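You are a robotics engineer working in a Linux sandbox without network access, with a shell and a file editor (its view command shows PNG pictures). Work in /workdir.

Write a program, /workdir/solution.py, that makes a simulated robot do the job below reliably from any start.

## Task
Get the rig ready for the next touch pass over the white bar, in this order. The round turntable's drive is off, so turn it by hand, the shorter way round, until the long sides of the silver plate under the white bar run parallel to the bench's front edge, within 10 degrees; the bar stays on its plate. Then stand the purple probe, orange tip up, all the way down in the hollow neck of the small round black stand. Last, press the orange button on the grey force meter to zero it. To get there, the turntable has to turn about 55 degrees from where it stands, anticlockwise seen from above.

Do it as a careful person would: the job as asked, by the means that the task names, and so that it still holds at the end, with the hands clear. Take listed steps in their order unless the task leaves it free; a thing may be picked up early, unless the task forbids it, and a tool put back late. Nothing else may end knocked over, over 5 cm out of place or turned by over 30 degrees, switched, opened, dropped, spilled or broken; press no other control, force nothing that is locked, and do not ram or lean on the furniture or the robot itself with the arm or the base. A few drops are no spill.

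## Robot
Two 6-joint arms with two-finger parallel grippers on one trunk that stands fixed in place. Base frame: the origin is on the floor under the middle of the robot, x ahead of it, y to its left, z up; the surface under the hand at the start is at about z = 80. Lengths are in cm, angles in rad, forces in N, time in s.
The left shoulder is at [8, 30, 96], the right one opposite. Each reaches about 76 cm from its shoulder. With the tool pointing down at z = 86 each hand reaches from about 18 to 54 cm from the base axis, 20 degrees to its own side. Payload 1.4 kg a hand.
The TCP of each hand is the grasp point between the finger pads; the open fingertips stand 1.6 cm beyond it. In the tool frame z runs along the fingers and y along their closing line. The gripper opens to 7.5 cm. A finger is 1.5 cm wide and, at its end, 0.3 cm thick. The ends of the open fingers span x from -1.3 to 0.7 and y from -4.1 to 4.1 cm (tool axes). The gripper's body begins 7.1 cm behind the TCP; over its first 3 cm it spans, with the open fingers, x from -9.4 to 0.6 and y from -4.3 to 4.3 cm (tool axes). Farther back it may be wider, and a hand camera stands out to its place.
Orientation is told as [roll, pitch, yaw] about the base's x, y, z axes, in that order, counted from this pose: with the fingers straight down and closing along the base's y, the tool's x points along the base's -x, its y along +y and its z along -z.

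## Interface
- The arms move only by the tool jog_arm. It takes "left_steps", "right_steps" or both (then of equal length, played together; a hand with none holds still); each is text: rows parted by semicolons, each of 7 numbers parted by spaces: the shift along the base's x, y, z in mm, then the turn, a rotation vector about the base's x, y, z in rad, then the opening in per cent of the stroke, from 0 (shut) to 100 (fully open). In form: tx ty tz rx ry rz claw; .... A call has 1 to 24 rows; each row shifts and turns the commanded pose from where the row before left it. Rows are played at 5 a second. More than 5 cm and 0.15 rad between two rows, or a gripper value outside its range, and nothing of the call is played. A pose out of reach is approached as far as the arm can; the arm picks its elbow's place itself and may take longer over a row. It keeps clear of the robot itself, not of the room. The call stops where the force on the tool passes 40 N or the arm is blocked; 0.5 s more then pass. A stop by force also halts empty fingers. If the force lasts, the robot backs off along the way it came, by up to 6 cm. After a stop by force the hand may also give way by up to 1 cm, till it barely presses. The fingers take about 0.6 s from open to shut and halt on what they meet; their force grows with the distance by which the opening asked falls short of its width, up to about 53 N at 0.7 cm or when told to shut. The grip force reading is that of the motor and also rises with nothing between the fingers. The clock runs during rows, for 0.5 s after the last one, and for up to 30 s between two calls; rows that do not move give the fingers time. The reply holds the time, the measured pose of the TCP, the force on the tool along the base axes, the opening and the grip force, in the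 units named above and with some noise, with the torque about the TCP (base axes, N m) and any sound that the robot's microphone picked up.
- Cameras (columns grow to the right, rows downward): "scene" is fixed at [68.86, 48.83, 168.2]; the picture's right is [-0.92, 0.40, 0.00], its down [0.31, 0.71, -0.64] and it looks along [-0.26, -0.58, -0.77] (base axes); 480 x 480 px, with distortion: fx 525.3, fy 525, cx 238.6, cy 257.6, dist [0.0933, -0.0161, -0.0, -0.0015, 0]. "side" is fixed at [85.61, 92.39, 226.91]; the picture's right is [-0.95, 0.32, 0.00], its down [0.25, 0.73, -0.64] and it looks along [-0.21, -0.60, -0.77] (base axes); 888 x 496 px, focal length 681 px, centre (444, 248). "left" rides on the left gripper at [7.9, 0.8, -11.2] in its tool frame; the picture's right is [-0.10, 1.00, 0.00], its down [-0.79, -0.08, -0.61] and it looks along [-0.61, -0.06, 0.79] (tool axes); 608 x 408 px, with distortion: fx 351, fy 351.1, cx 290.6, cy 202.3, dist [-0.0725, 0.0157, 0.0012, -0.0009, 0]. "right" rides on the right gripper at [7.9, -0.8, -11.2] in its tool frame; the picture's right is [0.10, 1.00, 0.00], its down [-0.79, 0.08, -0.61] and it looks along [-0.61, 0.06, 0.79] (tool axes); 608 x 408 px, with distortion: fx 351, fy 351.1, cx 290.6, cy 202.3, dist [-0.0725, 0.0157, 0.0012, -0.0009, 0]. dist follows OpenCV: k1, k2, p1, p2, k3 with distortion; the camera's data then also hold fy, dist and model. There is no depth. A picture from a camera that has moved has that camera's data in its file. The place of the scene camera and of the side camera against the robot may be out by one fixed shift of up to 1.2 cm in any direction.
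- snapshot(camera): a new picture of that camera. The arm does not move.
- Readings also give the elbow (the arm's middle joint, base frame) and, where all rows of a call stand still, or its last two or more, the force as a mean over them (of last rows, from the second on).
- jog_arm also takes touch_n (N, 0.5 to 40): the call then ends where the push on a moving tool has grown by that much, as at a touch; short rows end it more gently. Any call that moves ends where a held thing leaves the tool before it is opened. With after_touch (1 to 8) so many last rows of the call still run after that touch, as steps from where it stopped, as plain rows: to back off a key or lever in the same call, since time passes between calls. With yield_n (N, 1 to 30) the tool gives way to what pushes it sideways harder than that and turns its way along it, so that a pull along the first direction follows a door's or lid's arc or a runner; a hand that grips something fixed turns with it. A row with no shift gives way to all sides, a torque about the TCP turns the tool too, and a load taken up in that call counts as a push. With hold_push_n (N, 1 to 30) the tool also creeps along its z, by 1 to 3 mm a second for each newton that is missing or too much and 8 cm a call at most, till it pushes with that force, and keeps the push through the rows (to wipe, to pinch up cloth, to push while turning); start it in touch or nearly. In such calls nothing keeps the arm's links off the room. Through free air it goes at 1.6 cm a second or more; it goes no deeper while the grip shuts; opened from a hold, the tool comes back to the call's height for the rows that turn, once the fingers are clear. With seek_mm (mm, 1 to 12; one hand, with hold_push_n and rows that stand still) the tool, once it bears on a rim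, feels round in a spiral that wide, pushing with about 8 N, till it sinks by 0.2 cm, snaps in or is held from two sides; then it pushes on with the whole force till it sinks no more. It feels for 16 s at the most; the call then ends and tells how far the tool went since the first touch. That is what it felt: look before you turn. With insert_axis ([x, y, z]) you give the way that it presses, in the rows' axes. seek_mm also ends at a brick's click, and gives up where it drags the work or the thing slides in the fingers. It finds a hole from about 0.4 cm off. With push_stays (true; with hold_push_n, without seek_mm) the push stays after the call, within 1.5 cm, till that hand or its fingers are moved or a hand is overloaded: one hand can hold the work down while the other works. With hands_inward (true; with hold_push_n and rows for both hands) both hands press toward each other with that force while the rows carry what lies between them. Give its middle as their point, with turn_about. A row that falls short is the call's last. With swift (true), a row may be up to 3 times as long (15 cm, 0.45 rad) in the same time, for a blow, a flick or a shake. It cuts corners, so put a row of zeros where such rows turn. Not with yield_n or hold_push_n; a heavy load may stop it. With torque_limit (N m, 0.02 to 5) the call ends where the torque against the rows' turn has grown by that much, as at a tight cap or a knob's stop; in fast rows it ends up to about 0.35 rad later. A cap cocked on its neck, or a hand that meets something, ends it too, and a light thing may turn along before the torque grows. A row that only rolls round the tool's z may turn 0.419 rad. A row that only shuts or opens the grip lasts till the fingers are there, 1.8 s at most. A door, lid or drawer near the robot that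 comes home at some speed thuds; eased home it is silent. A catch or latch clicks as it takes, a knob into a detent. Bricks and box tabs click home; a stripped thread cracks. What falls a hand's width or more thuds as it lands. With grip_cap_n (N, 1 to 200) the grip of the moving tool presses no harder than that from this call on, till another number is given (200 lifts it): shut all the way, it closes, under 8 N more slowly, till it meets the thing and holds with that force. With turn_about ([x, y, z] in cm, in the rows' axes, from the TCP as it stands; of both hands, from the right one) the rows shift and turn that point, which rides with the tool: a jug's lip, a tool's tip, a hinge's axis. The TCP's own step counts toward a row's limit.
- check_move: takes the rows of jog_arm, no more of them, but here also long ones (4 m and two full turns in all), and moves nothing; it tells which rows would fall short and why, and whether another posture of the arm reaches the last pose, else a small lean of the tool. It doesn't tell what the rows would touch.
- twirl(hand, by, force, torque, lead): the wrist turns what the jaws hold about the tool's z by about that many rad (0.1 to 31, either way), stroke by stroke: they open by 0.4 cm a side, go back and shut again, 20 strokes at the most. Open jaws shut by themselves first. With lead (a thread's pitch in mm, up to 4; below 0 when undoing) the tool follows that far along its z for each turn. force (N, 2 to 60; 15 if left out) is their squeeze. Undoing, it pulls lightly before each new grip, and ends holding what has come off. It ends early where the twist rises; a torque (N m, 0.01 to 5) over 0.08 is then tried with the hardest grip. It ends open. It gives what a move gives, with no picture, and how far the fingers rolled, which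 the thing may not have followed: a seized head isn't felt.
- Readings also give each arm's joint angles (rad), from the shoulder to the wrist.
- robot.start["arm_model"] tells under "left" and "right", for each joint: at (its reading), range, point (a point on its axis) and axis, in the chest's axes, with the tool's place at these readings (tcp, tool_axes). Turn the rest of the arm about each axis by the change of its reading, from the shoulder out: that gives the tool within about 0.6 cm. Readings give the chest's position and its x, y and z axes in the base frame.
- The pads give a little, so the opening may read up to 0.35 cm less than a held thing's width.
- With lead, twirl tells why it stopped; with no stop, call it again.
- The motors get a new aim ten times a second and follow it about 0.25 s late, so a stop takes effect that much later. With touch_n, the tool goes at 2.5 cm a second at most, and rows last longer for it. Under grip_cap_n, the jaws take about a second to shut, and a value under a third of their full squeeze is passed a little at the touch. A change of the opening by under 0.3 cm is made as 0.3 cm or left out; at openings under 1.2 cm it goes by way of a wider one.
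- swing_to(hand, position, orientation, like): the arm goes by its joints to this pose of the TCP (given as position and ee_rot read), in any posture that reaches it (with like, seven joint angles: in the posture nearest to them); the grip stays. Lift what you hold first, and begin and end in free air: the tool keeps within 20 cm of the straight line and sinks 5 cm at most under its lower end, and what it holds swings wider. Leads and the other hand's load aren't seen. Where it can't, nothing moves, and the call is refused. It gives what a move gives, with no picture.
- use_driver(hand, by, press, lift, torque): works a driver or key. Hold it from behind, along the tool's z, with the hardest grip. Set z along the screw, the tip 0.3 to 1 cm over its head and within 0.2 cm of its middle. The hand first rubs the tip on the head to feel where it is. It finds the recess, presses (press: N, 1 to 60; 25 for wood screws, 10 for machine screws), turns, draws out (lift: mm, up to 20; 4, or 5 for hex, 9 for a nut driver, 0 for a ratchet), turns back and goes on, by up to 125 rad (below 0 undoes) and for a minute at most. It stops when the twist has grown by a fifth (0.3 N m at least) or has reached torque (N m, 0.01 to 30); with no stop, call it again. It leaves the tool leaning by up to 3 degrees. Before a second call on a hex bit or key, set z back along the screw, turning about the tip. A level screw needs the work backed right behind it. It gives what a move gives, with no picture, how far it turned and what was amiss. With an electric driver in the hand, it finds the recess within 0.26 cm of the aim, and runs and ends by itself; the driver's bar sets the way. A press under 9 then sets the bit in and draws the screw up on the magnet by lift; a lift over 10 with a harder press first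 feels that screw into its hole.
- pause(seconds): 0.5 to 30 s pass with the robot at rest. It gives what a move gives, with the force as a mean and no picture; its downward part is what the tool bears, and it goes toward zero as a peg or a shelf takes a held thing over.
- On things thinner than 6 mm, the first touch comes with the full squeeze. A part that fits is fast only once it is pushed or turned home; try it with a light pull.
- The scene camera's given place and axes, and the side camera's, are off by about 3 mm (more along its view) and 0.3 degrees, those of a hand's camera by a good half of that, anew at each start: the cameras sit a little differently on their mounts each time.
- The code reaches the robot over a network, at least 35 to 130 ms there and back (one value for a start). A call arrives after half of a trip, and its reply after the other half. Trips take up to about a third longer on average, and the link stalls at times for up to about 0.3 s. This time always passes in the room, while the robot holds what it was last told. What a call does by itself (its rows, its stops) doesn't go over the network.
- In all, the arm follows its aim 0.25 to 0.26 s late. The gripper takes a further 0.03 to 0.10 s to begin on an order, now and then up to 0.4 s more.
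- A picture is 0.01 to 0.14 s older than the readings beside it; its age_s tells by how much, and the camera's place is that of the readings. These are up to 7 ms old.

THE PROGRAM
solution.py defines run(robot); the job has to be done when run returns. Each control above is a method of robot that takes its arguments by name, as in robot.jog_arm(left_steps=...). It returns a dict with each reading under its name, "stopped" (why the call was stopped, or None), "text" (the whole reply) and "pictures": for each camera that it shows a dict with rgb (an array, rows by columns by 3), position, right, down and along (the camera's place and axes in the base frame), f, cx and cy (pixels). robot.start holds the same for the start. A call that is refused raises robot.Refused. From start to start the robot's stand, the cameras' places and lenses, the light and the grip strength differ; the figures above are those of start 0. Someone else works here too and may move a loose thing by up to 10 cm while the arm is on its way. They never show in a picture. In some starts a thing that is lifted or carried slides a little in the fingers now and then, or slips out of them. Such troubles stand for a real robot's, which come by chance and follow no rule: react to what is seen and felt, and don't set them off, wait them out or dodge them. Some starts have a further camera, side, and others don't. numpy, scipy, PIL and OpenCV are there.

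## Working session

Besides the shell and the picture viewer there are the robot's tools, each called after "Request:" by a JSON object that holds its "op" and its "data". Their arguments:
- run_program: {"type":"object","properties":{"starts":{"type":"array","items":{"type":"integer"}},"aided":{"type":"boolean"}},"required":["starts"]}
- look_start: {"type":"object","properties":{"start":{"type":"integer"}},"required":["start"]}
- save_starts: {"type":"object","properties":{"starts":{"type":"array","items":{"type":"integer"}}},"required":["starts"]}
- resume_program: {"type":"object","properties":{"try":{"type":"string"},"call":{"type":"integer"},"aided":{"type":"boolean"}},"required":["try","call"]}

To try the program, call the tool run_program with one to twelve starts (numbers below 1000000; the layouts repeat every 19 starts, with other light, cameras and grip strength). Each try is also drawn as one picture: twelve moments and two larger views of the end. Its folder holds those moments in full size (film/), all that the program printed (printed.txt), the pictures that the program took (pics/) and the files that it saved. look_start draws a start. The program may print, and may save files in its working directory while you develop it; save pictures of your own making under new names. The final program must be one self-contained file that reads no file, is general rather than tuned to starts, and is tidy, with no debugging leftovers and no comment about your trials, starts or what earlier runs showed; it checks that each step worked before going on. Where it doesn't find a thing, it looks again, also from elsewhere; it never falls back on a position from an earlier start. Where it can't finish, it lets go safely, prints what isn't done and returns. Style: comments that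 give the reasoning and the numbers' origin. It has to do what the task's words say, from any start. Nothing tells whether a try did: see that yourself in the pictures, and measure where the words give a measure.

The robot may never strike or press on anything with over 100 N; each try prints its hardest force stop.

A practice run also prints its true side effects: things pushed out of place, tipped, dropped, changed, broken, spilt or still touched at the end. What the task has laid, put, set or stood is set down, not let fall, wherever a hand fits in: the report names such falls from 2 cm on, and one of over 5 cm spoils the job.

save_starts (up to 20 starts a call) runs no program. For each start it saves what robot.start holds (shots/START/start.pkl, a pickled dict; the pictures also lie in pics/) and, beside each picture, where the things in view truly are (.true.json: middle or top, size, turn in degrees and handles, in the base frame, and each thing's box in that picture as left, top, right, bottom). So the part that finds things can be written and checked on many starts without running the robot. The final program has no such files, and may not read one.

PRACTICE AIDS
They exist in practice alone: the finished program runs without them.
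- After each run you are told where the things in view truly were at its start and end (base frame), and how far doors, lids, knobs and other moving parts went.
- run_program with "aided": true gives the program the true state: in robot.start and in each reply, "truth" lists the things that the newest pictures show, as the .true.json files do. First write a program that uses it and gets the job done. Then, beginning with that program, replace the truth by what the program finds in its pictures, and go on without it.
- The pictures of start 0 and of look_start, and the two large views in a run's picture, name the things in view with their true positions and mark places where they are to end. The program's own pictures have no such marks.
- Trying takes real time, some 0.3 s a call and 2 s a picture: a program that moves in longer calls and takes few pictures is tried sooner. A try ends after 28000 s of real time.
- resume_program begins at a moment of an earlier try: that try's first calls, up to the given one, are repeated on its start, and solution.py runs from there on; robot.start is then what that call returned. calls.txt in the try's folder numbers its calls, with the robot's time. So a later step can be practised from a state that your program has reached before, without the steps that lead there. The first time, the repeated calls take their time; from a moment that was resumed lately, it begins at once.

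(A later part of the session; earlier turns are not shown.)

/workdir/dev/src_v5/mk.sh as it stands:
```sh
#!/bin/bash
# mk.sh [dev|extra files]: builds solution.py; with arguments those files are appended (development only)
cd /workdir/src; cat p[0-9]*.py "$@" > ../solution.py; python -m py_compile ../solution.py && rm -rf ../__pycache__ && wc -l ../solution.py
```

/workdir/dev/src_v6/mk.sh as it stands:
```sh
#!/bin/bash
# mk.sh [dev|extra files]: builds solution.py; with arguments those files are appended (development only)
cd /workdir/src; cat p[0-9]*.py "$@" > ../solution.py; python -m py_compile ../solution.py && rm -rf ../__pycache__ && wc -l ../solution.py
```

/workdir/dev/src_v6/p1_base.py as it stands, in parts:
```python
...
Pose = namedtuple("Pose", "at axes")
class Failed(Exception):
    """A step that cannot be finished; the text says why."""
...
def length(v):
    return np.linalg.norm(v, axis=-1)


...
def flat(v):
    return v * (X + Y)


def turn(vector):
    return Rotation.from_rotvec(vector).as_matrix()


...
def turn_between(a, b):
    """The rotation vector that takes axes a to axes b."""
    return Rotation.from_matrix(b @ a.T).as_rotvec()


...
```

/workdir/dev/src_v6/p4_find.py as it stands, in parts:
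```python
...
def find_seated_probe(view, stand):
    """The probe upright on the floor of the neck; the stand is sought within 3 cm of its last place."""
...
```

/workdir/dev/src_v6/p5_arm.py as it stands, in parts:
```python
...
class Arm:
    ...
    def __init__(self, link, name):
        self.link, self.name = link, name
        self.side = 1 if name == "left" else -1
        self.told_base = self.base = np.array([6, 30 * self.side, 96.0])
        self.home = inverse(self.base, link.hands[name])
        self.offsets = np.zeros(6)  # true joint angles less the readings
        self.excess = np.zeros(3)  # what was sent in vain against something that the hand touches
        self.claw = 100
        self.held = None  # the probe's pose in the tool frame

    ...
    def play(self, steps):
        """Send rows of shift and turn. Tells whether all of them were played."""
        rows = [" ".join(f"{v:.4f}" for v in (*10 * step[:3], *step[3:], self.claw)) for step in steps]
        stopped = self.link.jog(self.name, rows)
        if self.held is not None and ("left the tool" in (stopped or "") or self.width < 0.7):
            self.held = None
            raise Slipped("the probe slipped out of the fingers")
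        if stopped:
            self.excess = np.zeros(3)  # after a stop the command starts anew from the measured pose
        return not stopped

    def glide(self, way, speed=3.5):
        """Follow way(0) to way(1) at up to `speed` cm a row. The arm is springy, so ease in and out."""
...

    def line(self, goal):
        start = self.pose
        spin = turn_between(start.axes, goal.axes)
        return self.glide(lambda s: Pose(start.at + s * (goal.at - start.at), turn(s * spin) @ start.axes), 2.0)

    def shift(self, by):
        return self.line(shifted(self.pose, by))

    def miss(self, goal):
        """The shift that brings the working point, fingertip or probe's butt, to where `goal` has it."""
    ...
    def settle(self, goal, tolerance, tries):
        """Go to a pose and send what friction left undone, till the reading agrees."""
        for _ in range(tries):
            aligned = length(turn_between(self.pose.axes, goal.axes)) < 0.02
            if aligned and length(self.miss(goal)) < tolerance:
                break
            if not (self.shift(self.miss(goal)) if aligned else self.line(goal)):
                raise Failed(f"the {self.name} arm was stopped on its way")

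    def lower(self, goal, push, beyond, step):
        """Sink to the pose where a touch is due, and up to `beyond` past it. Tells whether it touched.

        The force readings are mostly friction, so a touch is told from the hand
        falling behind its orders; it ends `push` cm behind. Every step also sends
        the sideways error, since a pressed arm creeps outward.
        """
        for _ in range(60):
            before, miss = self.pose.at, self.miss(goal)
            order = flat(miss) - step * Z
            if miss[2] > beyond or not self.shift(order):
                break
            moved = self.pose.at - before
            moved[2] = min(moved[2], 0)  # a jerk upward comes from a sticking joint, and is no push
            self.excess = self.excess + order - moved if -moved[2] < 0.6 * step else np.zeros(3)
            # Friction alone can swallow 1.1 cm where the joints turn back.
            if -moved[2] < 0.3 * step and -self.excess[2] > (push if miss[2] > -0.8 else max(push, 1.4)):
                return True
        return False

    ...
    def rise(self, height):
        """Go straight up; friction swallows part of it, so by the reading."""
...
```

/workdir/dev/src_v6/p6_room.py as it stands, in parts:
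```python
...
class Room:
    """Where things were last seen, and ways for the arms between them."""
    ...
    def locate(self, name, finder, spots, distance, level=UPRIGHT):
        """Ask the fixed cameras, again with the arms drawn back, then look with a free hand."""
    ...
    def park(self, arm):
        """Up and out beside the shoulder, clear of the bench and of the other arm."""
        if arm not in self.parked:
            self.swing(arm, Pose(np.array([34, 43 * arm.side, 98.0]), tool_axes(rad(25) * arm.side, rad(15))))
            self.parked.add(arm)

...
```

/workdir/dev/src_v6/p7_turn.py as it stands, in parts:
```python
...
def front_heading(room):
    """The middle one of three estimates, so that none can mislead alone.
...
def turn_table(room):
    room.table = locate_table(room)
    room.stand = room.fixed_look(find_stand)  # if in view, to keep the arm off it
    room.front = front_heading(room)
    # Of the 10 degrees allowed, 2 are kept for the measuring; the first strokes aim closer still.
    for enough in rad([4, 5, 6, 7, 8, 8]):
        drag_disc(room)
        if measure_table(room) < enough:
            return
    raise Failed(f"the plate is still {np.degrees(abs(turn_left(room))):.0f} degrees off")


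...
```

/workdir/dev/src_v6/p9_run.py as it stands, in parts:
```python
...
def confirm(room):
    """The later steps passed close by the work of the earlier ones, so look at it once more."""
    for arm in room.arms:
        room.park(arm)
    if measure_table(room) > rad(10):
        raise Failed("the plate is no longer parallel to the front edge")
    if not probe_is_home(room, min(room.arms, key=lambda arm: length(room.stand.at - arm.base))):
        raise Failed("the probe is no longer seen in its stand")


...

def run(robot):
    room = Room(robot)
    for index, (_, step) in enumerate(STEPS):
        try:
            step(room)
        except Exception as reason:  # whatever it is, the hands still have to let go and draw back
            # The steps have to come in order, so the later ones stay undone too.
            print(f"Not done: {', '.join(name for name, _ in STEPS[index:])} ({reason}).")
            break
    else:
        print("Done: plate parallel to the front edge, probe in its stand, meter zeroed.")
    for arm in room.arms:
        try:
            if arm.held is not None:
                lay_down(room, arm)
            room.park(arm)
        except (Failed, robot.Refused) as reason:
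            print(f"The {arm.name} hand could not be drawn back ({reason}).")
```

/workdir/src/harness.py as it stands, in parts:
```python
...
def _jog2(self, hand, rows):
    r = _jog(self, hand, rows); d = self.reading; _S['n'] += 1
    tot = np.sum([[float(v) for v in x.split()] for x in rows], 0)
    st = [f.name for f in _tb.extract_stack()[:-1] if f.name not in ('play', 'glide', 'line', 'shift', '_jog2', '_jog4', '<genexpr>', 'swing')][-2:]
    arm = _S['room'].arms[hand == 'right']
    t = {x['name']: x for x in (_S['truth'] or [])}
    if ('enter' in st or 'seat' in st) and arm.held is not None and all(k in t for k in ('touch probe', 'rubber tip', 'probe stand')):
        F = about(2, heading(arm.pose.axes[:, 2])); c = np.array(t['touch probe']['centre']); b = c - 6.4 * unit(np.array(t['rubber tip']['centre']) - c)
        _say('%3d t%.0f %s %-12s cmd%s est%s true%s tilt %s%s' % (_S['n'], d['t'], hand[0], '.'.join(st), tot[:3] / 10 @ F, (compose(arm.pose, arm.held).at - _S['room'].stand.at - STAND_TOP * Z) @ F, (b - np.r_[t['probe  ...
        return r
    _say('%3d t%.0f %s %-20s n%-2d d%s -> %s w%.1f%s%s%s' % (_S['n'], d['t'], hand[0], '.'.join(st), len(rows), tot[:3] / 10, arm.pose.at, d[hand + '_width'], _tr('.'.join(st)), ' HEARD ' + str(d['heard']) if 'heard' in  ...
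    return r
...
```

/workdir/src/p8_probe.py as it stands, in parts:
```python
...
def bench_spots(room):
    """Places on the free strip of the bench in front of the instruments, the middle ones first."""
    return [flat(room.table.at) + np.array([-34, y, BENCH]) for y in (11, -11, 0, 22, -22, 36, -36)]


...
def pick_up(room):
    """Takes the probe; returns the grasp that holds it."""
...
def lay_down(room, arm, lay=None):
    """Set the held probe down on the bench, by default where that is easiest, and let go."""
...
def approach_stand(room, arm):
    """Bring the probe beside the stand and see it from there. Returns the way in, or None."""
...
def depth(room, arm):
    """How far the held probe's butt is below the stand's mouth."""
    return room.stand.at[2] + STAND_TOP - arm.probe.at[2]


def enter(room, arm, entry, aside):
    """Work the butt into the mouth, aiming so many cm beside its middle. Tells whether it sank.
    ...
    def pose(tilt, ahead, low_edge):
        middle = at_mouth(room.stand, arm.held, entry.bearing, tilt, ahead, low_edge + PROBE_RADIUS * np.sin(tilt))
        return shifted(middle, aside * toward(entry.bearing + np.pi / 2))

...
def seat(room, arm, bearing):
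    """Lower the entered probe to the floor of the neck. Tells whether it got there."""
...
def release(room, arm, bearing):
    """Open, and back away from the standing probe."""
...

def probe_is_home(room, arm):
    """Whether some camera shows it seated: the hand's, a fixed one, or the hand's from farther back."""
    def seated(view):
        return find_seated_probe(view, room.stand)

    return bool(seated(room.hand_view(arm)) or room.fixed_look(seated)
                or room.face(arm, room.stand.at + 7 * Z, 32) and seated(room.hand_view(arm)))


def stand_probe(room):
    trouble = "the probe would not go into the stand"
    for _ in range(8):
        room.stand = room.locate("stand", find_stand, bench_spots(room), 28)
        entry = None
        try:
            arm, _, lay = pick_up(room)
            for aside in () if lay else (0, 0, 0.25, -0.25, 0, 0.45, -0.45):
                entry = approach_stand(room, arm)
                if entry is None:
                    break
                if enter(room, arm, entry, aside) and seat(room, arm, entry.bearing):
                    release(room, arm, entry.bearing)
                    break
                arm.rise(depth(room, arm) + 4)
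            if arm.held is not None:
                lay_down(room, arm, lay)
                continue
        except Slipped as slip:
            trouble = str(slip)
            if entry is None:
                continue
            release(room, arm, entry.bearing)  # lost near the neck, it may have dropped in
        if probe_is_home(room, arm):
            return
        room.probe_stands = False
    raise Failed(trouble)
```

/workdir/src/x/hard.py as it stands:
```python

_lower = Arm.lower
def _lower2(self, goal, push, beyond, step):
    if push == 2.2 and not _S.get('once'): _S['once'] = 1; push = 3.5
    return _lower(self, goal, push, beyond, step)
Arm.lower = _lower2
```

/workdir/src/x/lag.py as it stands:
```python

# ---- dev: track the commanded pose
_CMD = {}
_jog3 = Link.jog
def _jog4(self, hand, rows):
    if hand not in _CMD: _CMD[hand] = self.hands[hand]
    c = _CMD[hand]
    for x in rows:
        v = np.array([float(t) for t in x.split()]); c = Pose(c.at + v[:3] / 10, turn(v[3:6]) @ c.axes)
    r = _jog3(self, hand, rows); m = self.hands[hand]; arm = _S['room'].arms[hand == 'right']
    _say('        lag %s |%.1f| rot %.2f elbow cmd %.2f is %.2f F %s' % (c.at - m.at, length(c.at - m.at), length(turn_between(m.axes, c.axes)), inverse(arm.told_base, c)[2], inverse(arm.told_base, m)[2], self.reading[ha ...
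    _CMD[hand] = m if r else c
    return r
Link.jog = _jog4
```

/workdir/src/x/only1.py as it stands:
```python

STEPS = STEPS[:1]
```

```bash
cd /workdir; cp -r src dev/src_v6b; python - <<'EOF'
import re
def sub(path, a, b):
    s = open(path).read(); assert s.count(a) == 1, (path, a, s.count(a)); open(path, 'w').write(s.replace(a, b))

sub('src/p5_arm.py', '''        """Go to a pose and send what friction left undone, till the reading agrees."""
        for _ in range(tries):
            aligned = length(turn_between(self.pose.axes, goal.axes)) < 0.02
            if aligned and length(self.miss(goal)) < tolerance:
                break
            if not (self.shift(self.miss(goal)) if aligned else self.line(goal)):
                raise Failed(f"the {self.name} arm was stopped on its way")
''', '''        """Go to a pose and send what friction left undone, till the reading agrees.

        Far out, the arm can count as blocked in free air, so it takes two stops to give up.
        """
        def move():
            return self.shift(self.miss(goal)) if aligned() else self.line(goal)

        def aligned():
            return length(turn_between(self.pose.axes, goal.axes)) < 0.02

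        for _ in range(tries):
            if aligned() and length(self.miss(goal)) < tolerance:
                break
            if not move() and not move():
                self.rise(3)
                raise Failed(f"the {self.name} arm was stopped on its way")
''')
sub('src/p5_arm.py', '''        for _ in range(60):
            before, miss = self.pose.at, self.miss(goal)
            order = flat(miss) - step * Z
            if miss[2] > beyond or not self.shift(order):
                break
''', '''        stops = 0
        for _ in range(60):
            before, miss = self.pose.at, self.miss(goal)
            order = flat(miss) - step * Z
            if miss[2] > beyond or stops > 1:
                break
            if not self.shift(order):
                stops += 1  # a stop takes the push away, so it is built up once more
                continue
''')
sub('src/p7_turn.py', "    room.front = front_heading(room)\n", "    room.front = room.front or front_heading(room)  # the turn that the task names counts from the start\n")
sub('src/p8_probe.py', '''def probe_is_home(room, arm):
    """Whether some camera shows it seated: the hand's, a fixed one, or the hand's from farther back."""
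    def seated(view):
        return find_seated_probe(view, room.stand)

''', '''def probe_is_home(room):
    """Whether some camera shows it seated: the nearer hand's, a fixed one, or the hand's from farther back."""
    def seated(view):
        return find_seated_probe(view, room.stand)

    arm = min(room.arms, key=lambda arm: length(room.stand.at - arm.pose.at))
''')
s = open('src/p8_probe.py').read()
i = s.index('def stand_probe(room):')
s = s[:i] + '''def carry_probe(room):
    """One pick-up. It ends with the hand empty, the probe in the stand if all goes well."""
    room.probe_stands = False
    room.stand = room.locate("stand", find_stand, bench_spots(room), 28)
    entry = None
    try:
        arm, _, lay = pick_up(room)
        for aside in () if lay else (0, 0, 0.25, -0.25, 0, 0.45, -0.45):
            entry = approach_stand(room, arm)
            if entry is None:
                break
            if enter(room, arm, entry, aside) and seat(room, arm, entry.bearing):
                release(room, arm, entry.bearing)
                return
            arm.rise(depth(room, arm) + 4)
        lay_down(room, arm, lay)
    except Slipped:
        if entry is not None:
            release(room, arm, entry.bearing)  # lost near the neck, it may have dropped in


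def stand_probe(room):
    pick_ups = 0
    while not (room.probe_stands and probe_is_home(room)):
        if pick_ups == 6:
            raise Failed("the probe would not go into the stand")
        pick_ups += 1
        carry_probe(room)


'''
open('src/p8_probe.py', 'w').write(s)
sub('src/p9_run.py', '''    if not probe_is_home(room, min(room.arms, key=lambda arm: length(room.stand.at - arm.base))):
''', '''    if not probe_is_home(room):
''')
s = open('src/p9_run.py').read()
i = s.index('def run(robot):')
s = s[:i] + '''def draw_back(room):
    """Set down what is held and take both hands away."""
    for arm in room.arms:
        try:
            if arm.held is not None:
                lay_down(room, arm)
            room.park(arm)
        except (Failed, room.link.robot.Refused) as reason:
            print(f"The {arm.name} hand could not be drawn back ({reason}).")


def carry_out(room, step):
    """Every step starts with a look, so one that fails can be begun again with the arms out of the way."""
    try:
        step(room)
    except Failed:
        draw_back(room)
        step(room)


def run(robot):
    room = Room(robot)
    for index, (_, step) in enumerate(STEPS):
        try:
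            carry_out(room, step)
        except Exception as reason:  # whatever it is, the hands still have to let go and draw back
            # The steps have to come in order, so the later ones stay undone too.
            print(f"Not done: {', '.join(name for name, _ in STEPS[index:])} ({reason}).")
            break
    else:
        print("Done: plate parallel to the front edge, probe in its stand, meter zeroed.")
    draw_back(room)
'''
open('src/p9_run.py', 'w').write(s)
EOF
sed -i "s/'_jog4', /'_jog4', 'move', /" src/harness.py
src/mk.sh harness.py x/lag.py x/only1.py x/hard.py; tail -45 src/p9_run.py
```

```text
1597 ../solution.py
    """The later steps passed close by the work of the earlier ones, so look at it once more."""
    for arm in room.arms:
        room.park(arm)
    if measure_table(room) > rad(10):
        raise Failed("the plate is no longer parallel to the front edge")
    if not probe_is_home(room):
        raise Failed("the probe is no longer seen in its stand")


STEPS = [("turn the turntable", turn_table), ("stand the probe", stand_probe),
         ("zero the meter", zero_meter), ("confirm that all still holds", confirm)]


def draw_back(room):
    """Set down what is held and take both hands away."""
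    for arm in room.arms:
        try:
            if arm.held is not None:
                lay_down(room, arm)
            room.park(arm)
        except (Failed, room.link.robot.Refused) as reason:
            print(f"The {arm.name} hand could not be drawn back ({reason}).")


def carry_out(room, step):
    """Every step starts with a look, so one that fails can be begun again with the arms out of the way."""
    try:
        step(room)
    except Failed:
        draw_back(room)
        step(room)


def run(robot):
    room = Room(robot)
    for index, (_, step) in enumerate(STEPS):
        try:
            carry_out(room, step)
        except Exception as reason:  # whatever it is, the hands still have to let go and draw back
            # The steps have to come in order, so the later ones stay undone too.
            print(f"Not done: {', '.join(name for name, _ in STEPS[index:])} ({reason}).")
            break
    else:
        print("Done: plate parallel to the front edge, probe in its stand, meter zeroed.")
    draw_back(room)
```

Request:
{"op": "run_program", "data": {"starts": [1009,2], "aided": true}}

```text
start 1009: the program ran to its end; ended at 131 s after 78 calls; force stops 0; side effects: none; picture: runs/046_start1009/film.png
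truly, at the start (base frame, cm): turntable middle [80.2, 4.7, 90.9], turned to 35.0 degrees (shut 0.0, open 90.0); touch probe middle [43.6, 15.0, 80.8], turned -90.0 degrees; probe stand well top [50.0, -5.0, 80.8], turned -90.0 degrees; tare button middle [67.5, -26.3, 85.2], slid to -0.0 (shut 0.0, open 0.4); rubber tip middle [37.1, 15.0, 80.8], turned -90.0 degrees; log button middle [63.7, -28.5, 85.2], slid to -0.0 (shut 0.0, open 0.4); plus jog button middle [64.2, 32.3, 85.6], slid to -0.0 (shut 0.0, open 0.4); minus jog button middle [64.2, 36.3, 85.6], slid to -0.0 (shut 0.0, open 0.4); sweep button middle [64.2, 40.7, 85.6], slid to -0.0 (shut 0.0, open 0.4); unit dial middle [66.3, -35.3, 85.7], turned to -40.0 degrees (shut -40.0, open 40.0); clear button middle [67.5, -30.7, 85.2], slid to -0.0 (shut 0.0, open 0.4); meter switch middle [66.3, -21.7, 85.7], turned to 60.0 degrees (shut 0.0, open 60.0); probe stand middle [50.0, -5.0, 82.7], turned -90.0 degrees; home button middle [64.2, 44.7, 85.6], slid to -0.0 (shut 0.0, open 0.4); stop knob middle [69.3, 29.9, 87.9], slid to 0.0 (shut 0.0, open 0.8); 20 g test weight middle [64.0, -46.3, 81.9], turned -90.0 degrees
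truly, at the end (base frame, cm): turntable middle [80.4, 5.0, 90.9], turned to 90.2 degrees (shut 0.0, open 90.0); touch probe middle [43.6, 15.0, 80.8], turned -90.0 degrees; probe stand well top [50.0, -5.0, 80.8], turned -90.0 degrees; tare button middle [67.5, -26.3, 85.2], slid to -0.0 (shut 0.0, open 0.4); sweep button middle [64.2, 40.7, 85.6], slid to -0.0 (shut 0.0, open 0.4); home button middle [64.2, 44.7, 85.6], slid to -0.0 (shut 0.0, open 0.4); rubber tip middle [37.1, 15.0, 80.8], turned -90.0 degrees; go button middle [64.2, 48.7, 85.6], slid to -0.0 (shut 0.0, open 0.4); minus jog button middle [64.2, 36.3, 85.6], slid to -0.0 (shut 0.0, open 0.4); 20 g test weight middle [64.0, -46.3, 81.9], turned -90.0 degrees; 50 g test weight middle [64.0, -49.1, 82.2], turned -90.0 degrees; plus jog button middle [64.2, 32.3, 85.6], slid to -0.0 (shut 0.0, open 0.4); 100 g test weight middle [64.0, -52.5, 82.6], turned -90.0 degrees; unit dial middle [66.3, -35.3, 85.7], turned to -40.0 degrees (shut -40.0, open 40.0); log button middle [63.7, -28.5, 85.2], slid to -0.0 (shut 0.0, open 0.4); weight block middle [64.0, -51.9, 80.8], turned -90.0 degrees
truly, parts that move: turntable turns from 0 (shut) to 90 (open) degrees: 35 at the start, 30.4 to 90.4 on the way, 90.2 at the end; tare button slides from 0 (shut) to 4 (open) mm: -0 at the start, -0 to -0 on the way, -0 at the end; log button slides from 0 (shut) to 4 (open) mm: -0 at the start, -0 to -0 on the way, -0 at the end; plus jog button slides from 0 (shut) to 4 (open) mm: -0 at the start, -0 to -0 on the way, -0 at the end; minus jog button slides from 0 (shut) to 4 (open) mm: -0 at the start, -0 to -0 on the way, -0 at the end; sweep button slides from 0 (shut) to 4 (open) mm: -0 at the start, -0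 to -0 on the way, -0 at the end; unit dial turns from -40 (shut) to 40 (open) degrees: -40 at the start, -40 to -40 on the way, -40 at the end; clear button slides from 0 (shut) to 4 (open) mm: -0 at the start, -0 to -0 on the way, -0 at the end
Done: plate parallel to the front edge, probe in its stand, meter zeroed.

start 2: the program ran to its end; ended at 151 s after 92 calls; force stops 0; side effects: none; picture: runs/046_start2/film.png
truly, at the start (base frame, cm): turntable middle [80.2, 4.7, 90.9], turned to 35.0 degrees (shut 0.0, open 90.0); touch probe middle [43.6, 15.0, 80.8], turned -90.0 degrees; probe stand well top [50.0, -5.0, 80.8], turned -90.0 degrees; tare button middle [67.5, -26.3, 85.2], slid to -0.0 (shut 0.0, open 0.4); rubber tip middle [37.1, 15.0, 80.8], turned -90.0 degrees; log button middle [63.7, -28.5, 85.2], slid to -0.0 (shut 0.0, open 0.4); plus jog button middle [64.2, 32.3, 85.6], slid to -0.0 (shut 0.0, open 0.4); minus jog button middle [64.2, 36.3, 85.6], slid to -0.0 (shut 0.0, open 0.4); sweep button middle [64.2, 40.7, 85.6], slid to -0.0 (shut 0.0, open 0.4); unit dial middle [66.3, -35.3, 85.7], turned to -40.0 degrees (shut -40.0, open 40.0); clear button middle [67.5, -30.7, 85.2], slid to -0.0 (shut 0.0, open 0.4); meter switch middle [66.3, -21.7, 85.7], turned to 60.0 degrees (shut 0.0, open 60.0); probe stand middle [50.0, -5.0, 82.7], turned -90.0 degrees; home button middle [64.2, 44.7, 85.6], slid to -0.0 (shut 0.0, open 0.4); stop knob middle [69.3, 29.9, 87.9], slid to 0.0 (shut 0.0, open 0.8); 20 g test weight middle [64.0, -46.3, 81.9], turned -90.0 degrees
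truly, at the end (base frame, cm): turntable middle [80.4, 5.0, 90.9], turned to 91.9 degrees (shut 0.0, open 90.0); touch probe middle [43.6, 15.0, 80.8], turned -90.0 degrees; probe stand well top [50.0, -5.0, 80.8], turned -90.0 degrees; tare button middle [67.5, -26.3, 85.2], slid to -0.0 (shut 0.0, open 0.4); home button middle [64.2, 44.7, 85.6], slid to -0.0 (shut 0.0, open 0.4); sweep button middle [64.2, 40.7, 85.6], slid to -0.0 (shut 0.0, open 0.4); go button middle [64.2, 48.7, 85.6], slid to -0.0 (shut 0.0, open 0.4); rubber tip middle [37.1, 15.0, 80.8], turned -90.0 degrees; minus jog button middle [64.2, 36.3, 85.6], slid to -0.0 (shut 0.0, open 0.4); 20 g test weight middle [64.0, -46.3, 81.9], turned -90.0 degrees; 50 g test weight middle [64.0, -49.1, 82.2], turned -90.0 degrees; plus jog button middle [64.2, 32.3, 85.6], slid to -0.0 (shut 0.0, open 0.4); 100 g test weight middle [64.0, -52.5, 82.6], turned -90.0 degrees; unit dial middle [66.3, -35.3, 85.7], turned to -40.0 degrees (shut -40.0, open 40.0); log button middle [63.7, -28.5, 85.2], slid to -0.0 (shut 0.0, open 0.4); weight block middle [64.0, -51.9, 80.8], turned -90.0 degrees
truly, parts that move: turntable turns from 0 (shut) to 90 (open) degrees: 35 at the start, 32.7 to 91.9 on the way, 91.9 at the end; tare button slides from 0 (shut) to 4 (open) mm: -0 at the start, -0 to -0 on the way, -0 at the end; log button slides from 0 (shut) to 4 (open) mm: -0 at the start, -0 to -0 on the way, -0 at the end; plus jog button slides from 0 (shut) to 4 (open) mm: -0 at the start, -0 to -0 on the way, -0 at the end; minus jog button slides from 0 (shut) to 4 (open) mm: -0 at the start, -0 to -0 on the way, -0 at the end; sweep button slides from 0 (shut) to 4 (open) mm: -0 at the start, -0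 to -0 on the way, -0 at the end; unit dial turns from -40 (shut) to 40 (open) degrees: -40 at the start, -40 to -40 on the way, -40 at the end; clear button slides from 0 (shut) to 4 (open) mm: -0 at the start, -0 to -0 on the way, -0 at the end
Done: plate parallel to the front edge, probe in its stand, meter zeroed.
```

```bash
cd /workdir; cat > dev/lagview.py <<'EOF'
import sys,re
L=open(sys.argv[1]).read().split('\n'); out=[]
for l in L:
    if l.startswith('        lag'): out[-1]+=' | '+re.sub(r' F \[.*','',l.strip())
    elif re.match(r' *\d+ t',l): out.append(re.sub(r' (st|butt) \[.*?\]( tilt \d+ dir -?\d+)?','',l)[:135])
for o in out[int(sys.argv[2]):int(sys.argv[3])]: print(re.sub(r' +',' ',o))
EOF
python dev/lagview.py runs/046_start1009/log.txt 14 62
```

```text
 17 t45 l _lower2.lower n1 d[-0.05 0. -0.6 ] -> [73.53 10.97 91.82] w0.0 | lag [-0.25 0.12 -1.77] |1.8| rot 0.02 elbow cmd 0.93 is 0.92
 18 t46 l _lower2.lower n1 d[-0.05 0.05 -0.6 ] -> [73.62 11.04 91.76] w0.0 | lag [-0.44 0.11 -2.3 ] |2.3| rot 0.04 elbow cmd 0.94 is 0.93
 19 t47 l _lower2.lower n1 d[-0.16 -0.02 -0.6 ] -> [73.52 10.97 91.72] w0.0 | lag [-0.54 0.16 -2.84] |2.9| rot 0.05 elbow cmd 0.95 is 0.95
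 20 t48 l _lower2.lower n1 d[-0.07 0.05 -0.6 ] -> [73.62 10.98 91.66] w0.0 | lag [-0.75 0.22 -3.36] |3.4| rot 0.07 elbow cmd 0.96 is 0.95
 21 t49 l _lower2.lower n1 d[-0.18 0.04 -0.6 ] -> [73.7 10.99 91.94] w0.0 STOP stopped in row 1 (left hand): the arm was bloc | lag [-1.12 0.28 -4.2 ] |4.4| rot 0.10 elbow cmd 0.98 is 0.97
 22 t50 l _lower2.lower n1 d[-0.29 0.04 -0.6 ] -> [73.48 10.97 91.66] w0.0 | lag [-0.07 0.06 -0.32] |0.3| rot 0.00 elbow cmd 1.00 is 0.99
 23 t50 l _lower2.lower n1 d[-0.06 0.06 -0.6 ] -> [73.45 11. 91.62] w0.0 | lag [-0.11 0.09 -0.88] |0.9| rot 0.01 elbow cmd 1.01 is 1.00
 24 t51 l _lower2.lower n1 d[-0.03 0.03 -0.6 ] -> [73.45 11.09 91.63] w0.0 | lag [-0.17 0.04 -1.48] |1.5| rot 0.01 elbow cmd 1.02 is 1.01
 25 t52 l _lower2.lower n1 d[-0.04 -0.06 -0.6 ] -> [73.49 10.99 91.57] w0.0 | lag [-0.3 0.09 -2.01] |2.0| rot 0.03 elbow cmd 1.02 is 1.01
 26 t53 l _lower2.lower n1 d[-0.09 0.04 -0.6 ] -> [73.48 11. 91.51] w0.0 | lag [-0.44 0.14 -2.53] |2.6| rot 0.04 elbow cmd 1.03 is 1.02
 27 t54 l _lower2.lower n1 d[-0.1 0.04 -0.6 ] -> [73.54 11.03 91.48] w0.0 | lag [-0.64 0.17 -3.09] |3.2| rot 0.06 elbow cmd 1.04 is 1.02
 28 t55 l _lower2.lower n1 d[-0.17 0.01 -0.6 ] -> [73.66 11.03 91.74] w0.0 STOP stopped in row 1 (left hand): the arm was bloc | lag [-1. 0.2 -3.93] |4.1| rot 0.09 elbow cmd 1.05 is 1.02
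 29 t56 l drag_disc.rise n3 d[0. 0. 2.] -> [73.52 11.03 92.35] w0.0 ang 32.5 | lag [ 0.2 -0.02 1.38] |1.4| rot 0.02 elbow cmd 1.02 is 1.03
 30 t57 l drag_disc.rise n2 d[0. 0. 1.4] -> [73.5 11.08 93.31] w0.0 ang 32.5 | lag [ 0.25 -0.08 1.81] |1.8| rot 0.03 elbow cmd 1.02 is 1.02
 31 t58 l drag_disc.rise n1 d[0. 0. 0.44] -> [73.45 11.05 93.96] w0.0 ang 32.5 | lag [ 0.28 -0.04 1.59] |1.6| rot 0.02 elbow cmd 1.01 is 1.03
 32 t60 l turn_table.drag_disc n5 d[-3.78 1.32 5. ] -> [ 70.05 12.19 100.06] w0.0 ang 32.5 | lag [-0.17 0.16 0.51] |0.6| rot 0.00 elbow cmd 1.30 is 1.29
 34 t66 l travel.park n24 d[-38.98 29.34 1.25] -> [33.85 42.96 97.99] w0.0 | lag [-0.02 0.2 0.48] |0.5| rot 0.02 elbow cmd 1.62 is 1.63
 35 t72 r face.travel n23 d[29.12 39.39 1.84] -> [63.57 -3.66 99.99] w7.5 | lag [-0.05 0.27 -0.37] |0.5| rot 0.00 elbow cmd 0.89 is 0.89
 37 t78 r travel.park n24 d[-29.47 -39.41 -2.11] -> [ 34.42 -42.91 97.44] w7.5 | lag [-0.49 0.14 0.08] |0.5| rot 0.01 elbow cmd 1.77 is 1.75
 38 t83 l face.travel n20 d[ 30.27 -31.14 -2.47] -> [62.2 10.34 98.28] w0.0 | lag [ 0.45 -0.36 0.17] |0.6| rot 0.02 elbow cmd 1.17 is 1.17
 40 t86 l drag_disc.travel n7 d[ 9.81 1.3 -1.19] -> [71.03 11.63 98.12] w0.0 ang 32.5 | lag [ 0.48 0.06 -0.13] |0.5| rot 0.02 elbow cmd 1.05 is 1.06
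 41 t88 l drag_disc.grip n4 d[0. 0. 0.] -> [71.03 11.64 98.13] w0.0 ang 32.5 | lag [ 0.48 0.05 -0.14] |0.5| rot 0.02 elbow cmd 1.05 is 1.06
 42 t90 l drag_disc.settle n4 d[ 2.86 -0.63 -3.3 ] -> [74.35 10.73 95.77] w0.0 ang 32.5 STOP stopped in row 4 (left hand): the arm | lag [-0.05 0.35 -1.05] |1.1| rot 0.00 elbow cmd 0.77 is 0.73
 43 t91 l drag_disc.settle n2 d[-0.53 0.3 -0.91] -> [73.6 10.96 93.74] w0.0 ang 32.5 | lag [0.36 0.04 1.05] |1.1| rot 0.02 elbow cmd 0.79 is 0.81
 44 t92 l drag_disc.settle n2 d[0.36 0.04 1.05] -> [73.83 11.04 94.04] w0.0 ang 32.5 | lag [0.47 0.01 1.82] |1.9| rot 0.04 elbow cmd 0.76 is 0.79
 45 t93 l _lower2.lower n1 d[ 0.07 -0.03 -0.6 ] -> [73.83 11.08 94.35] w0.0 | lag [ 0.51 -0.04 0.93] |1.1| rot 0.03 elbow cmd 0.77 is 0.80
 46 t93 l _lower2.lower n1 d[ 0.07 -0.06 -0.6 ] -> [73.97 11.05 94.5 ] w0.0 | lag [ 0.42 -0.07 0.19] |0.5| rot 0.02 elbow cmd 0.77 is 0.79
 47 t94 l _lower2.lower n1 d[-0.07 -0.03 -0.6 ] -> [73.97 10.96 94.65] w0.0 | lag [ 0.29 0. -0.54] |0.6| rot 0.01 elbow cmd 0.79 is 0.81
 48 t95 l _lower2.lower n1 d[-0.1 0.06 -0.6 ] -> [73.98 10.98 93.77] w0.0 | lag [ 0.2 0.04 -0.26] |0.3| rot 0.01 elbow cmd 0.81 is 0.82
 49 t96 l _lower2.lower n1 d[-0.1 0.04 -0.6 ] -> [73.9 11.01 93.26] w0.0 | lag [ 0.18 0.06 -0.35] |0.4| rot 0.01 elbow cmd 0.83 is 0.84
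 50 t97 l _lower2.lower n1 d[-0.02 0.01 -0.6 ] -> [73.9 11. 92.76] w0.0 | lag [ 0.15 0.08 -0.45] |0.5| rot 0.01 elbow cmd 0.84 is 0.85
 51 t98 l _lower2.lower n1 d[-0.02 0.02 -0.6 ] -> [73.89 11. 92. ] w0.0 | lag [ 0.15 0.1 -0.29] |0.3| rot 0.01 elbow cmd 0.85 is 0.85
 52 t98 l _lower2.lower n1 d[-0.01 0.02 -0.6 ] -> [73.93 11.03 91.92] w0.0 | lag [ 0.07 0.11 -0.8 ] |0.8| rot 0.01 elbow cmd 0.86 is 0.86
 53 t99 l _lower2.lower n1 d[-0.06 -0. -0.6 ] -> [73.93 11.01 91.84] w0.0 | lag [-0.03 0.13 -1.3 ] |1.3| rot 0.02 elbow cmd 0.87 is 0.88
 54 t100 l _lower2.lower n1 d[-0.07 0.02 -0.6 ] -> [74.01 10.98 91.83] w0.0 | lag [-0.22 0.19 -1.88] |1.9| rot 0.03 elbow cmd 0.88 is 0.88
 55 t101 l _lower2.lower n1 d[-0.16 0.05 -0.6 ] -> [74.05 11. 91.75] w0.0 | lag [-0.48 0.23 -2.37] |2.4| rot 0.05 elbow cmd 0.90 is 0.90
 56 t102 l _lower2.lower n1 d[-0.22 0.03 -0.6 ] -> [74.08 10.94 91.94] w0.0 STOP stopped in row 1 (left hand): the arm was blo | lag [-0.8 0.34 -3.13] |3.3| rot 0.07 elbow cmd 0.93 is 0.91
 57 t103 l _lower2.lower n1 d[-0.26 0.09 -0.6 ] -> [73.84 11.01 91.71] w0.0 | lag [-0.05 0.03 -0.36] |0.4| rot 0.01 elbow cmd 0.95 is 0.95
 58 t104 l _lower2.lower n1 d[-0.03 0.03 -0.6 ] -> [73.81 11.05 91.7 ] w0.0 | lag [-0.05 0.02 -0.95] |1.0| rot 0.01 elbow cmd 0.95 is 0.96
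 59 t104 l _lower2.lower n1 d[ 0. -0.01 -0.6 ] -> [73.83 10.99 91.73] w0.0 | lag [-0.1 0.08 -1.58] |1.6| rot 0.02 elbow cmd 0.95 is 0.96
 60 t105 l _lower2.lower n1 d[-0.03 0.05 -0.6 ] -> [73.95 11.07 91.61] w0.0 | lag [-0.28 0.07 -2.05] |2.1| rot 0.03 elbow cmd 0.96 is 0.95
 61 t106 l _lower2.lower n1 d[-0.16 -0.03 -0.6 ] -> [73.96 11.04 91.58] w0.0 | lag [-0.5 0.08 -2.6 ] |2.6| rot 0.04 elbow cmd 0.97 is 0.96
 62 t109 l turn_table.drag_disc n11 d[-2.79 -2.95 0.01] -> [71.7 8.76 91.52] w0.0 ang 46.3 | lag [-1.15 -0.61 -2.5 ] |2.8| rot 0.08 elbow cmd 1.15 is 1.13
 64 t112 l turn_table.drag_disc n11 d[-1.35 -3.8 0.01] -> [70.24 5.32 91.52] w0.0 ang 65.1 | lag [-1.04 -1.03 -2.51] |2.9| rot 0.08 elbow cmd 1.15 is 1.15
 66 t115 l turn_table.drag_disc n9 d[ 0.38 -3.47 0.02] -> [70.55 1.71 91.65] w0.0 ang 83.2 | lag [-0.95 -0.96 -2.65] |3.0| rot 0.06 elbow cmd 0.98 is 0.98
 68 t117 l turn_table.drag_disc n2 d[ 0.35 -0.83 0. ] -> [70.91 0.82 91.59] w0.0 ang 87.9 | lag [-0.95 -0.92 -2.6 ] |2.9| rot 0.06 elbow cmd 0.90 is 0.90
 70 t118 l turn_table.drag_disc n1 d[ 0.16 -0.31 0. ] -> [71.08 0.57 91.58] w0.0 ang 89.4 | lag [-0.96 -0.98 -2.59] |2.9| rot 0.06 elbow cmd 0.86 is 0.87
 72 t120 l rise.relax n3 d[ 0.36 -0.04 2.61] -> [71.21 0.35 91.76] w0.0 | lag [-0.64 -0.85 -0.19] |1.1| rot 0.03 elbow cmd 0.82 is 0.82
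```

```bash
cd /workdir; cp dev/src_v6b/p5_arm.py src/p5_arm.py; python - <<'EOF'
def sub(path, a, b):
    s = open(path).read(); assert s.count(a) == 1, (path, a, s.count(a)); open(path, 'w').write(s.replace(a, b))
P = 'src/p5_arm.py'
sub(P, '''        self.claw = 100
''', '''        self.stops = 0
        self.claw = 100
''')
sub(P, '''        if stopped:
            self.excess''', '''        if stopped:
            self.stops += 1
            self.excess''')
sub(P, '''    def line(self, goal):
        start = self.pose
        spin = turn_between(start.axes, goal.axes)
        return self.glide(lambda s: Pose(start.at + s * (goal.at - start.at), turn(s * spin) @ start.axes), 2.0)
''', '''    def line(self, goal):
        """Go straight. Far out, the arm can count as blocked in free air, so it takes two stops to give up."""
        for _ in range(2):
            start = self.pose
            spin = turn_between(start.axes, goal.axes)
            if self.glide(lambda s: Pose(start.at + s * (goal.at - start.at), turn(s * spin) @ start.axes), 2.0):
                return True
        return False
''')
sub(P, '''            if not (self.shift(self.miss(goal)) if aligned else self.line(goal)):
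''', '''            if not (self.shift(self.miss(goal)) if aligned else self.line(goal)):
                self.rise(3)
''')
sub(P, '''            before, miss = self.pose.at, self.miss(goal)
            order = flat(miss) - step * Z
            if miss[2] > beyond or not self.shift(order):
                break
''', '''            before, miss, stops = self.pose.at, self.miss(goal), self.stops
            order = flat(miss) - step * Z
            if miss[2] > beyond or not self.shift(order):
                break
            if self.stops > stops:
                push *= 0.85  # the stop took the push away; it is built up again, to a little less
''')
EOF
src/mk.sh harness.py; sed -n '/def line/,/def relax/p' src/p5_arm.py
```

```text
1571 ../solution.py
    def line(self, goal):
        """Go straight. Far out, the arm can count as blocked in free air, so it takes two stops to give up."""
        for _ in range(2):
            start = self.pose
            spin = turn_between(start.axes, goal.axes)
            if self.glide(lambda s: Pose(start.at + s * (goal.at - start.at), turn(s * spin) @ start.axes), 2.0):
                return True
        return False

    def shift(self, by):
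        return self.line(shifted(self.pose, by))

    def miss(self, goal):
        """The shift that brings the working point, fingertip or probe's butt, to where `goal` has it."""
        now, point = self.pose, FINGERTIP if self.held is None else self.held.at
        return goal.at - now.at + (goal.axes - now.axes) @ point

    def settle(self, goal, tolerance, tries):
        """Go to a pose and send what friction left undone, till the reading agrees."""
        for _ in range(tries):
            aligned = length(turn_between(self.pose.axes, goal.axes)) < 0.02
            if aligned and length(self.miss(goal)) < tolerance:
                break
            if not (self.shift(self.miss(goal)) if aligned else self.line(goal)):
                self.rise(3)
                raise Failed(f"the {self.name} arm was stopped on its way")

    def lower(self, goal, push, beyond, step):
        """Sink to the pose where a touch is due, and up to `beyond` past it. Tells whether it touched.

        The force readings are mostly friction, so a touch is told from the hand
        falling behind its orders; it ends `push` cm behind. Every step also sends
        the sideways error, since a pressed arm creeps outward.
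        """
        for _ in range(60):
            before, miss, stops = self.pose.at, self.miss(goal), self.stops
            order = flat(miss) - step * Z
            if miss[2] > beyond or not self.shift(order):
                break
            if self.stops > stops:
                push *= 0.85  # the stop took the push away; it is built up again, to a little less
            moved = self.pose.at - before
            moved[2] = min(moved[2], 0)  # a jerk upward comes from a sticking joint, and is no push
            self.excess = self.excess + order - moved if -moved[2] < 0.6 * step else np.zeros(3)
            # Friction alone can swallow 1.1 cm where the joints turn back.
            if -moved[2] < 0.3 * step and -self.excess[2] > (push if miss[2] > -0.8 else max(push, 1.4)):
                return True
        return False

    def relax(self, share=1.0):
```

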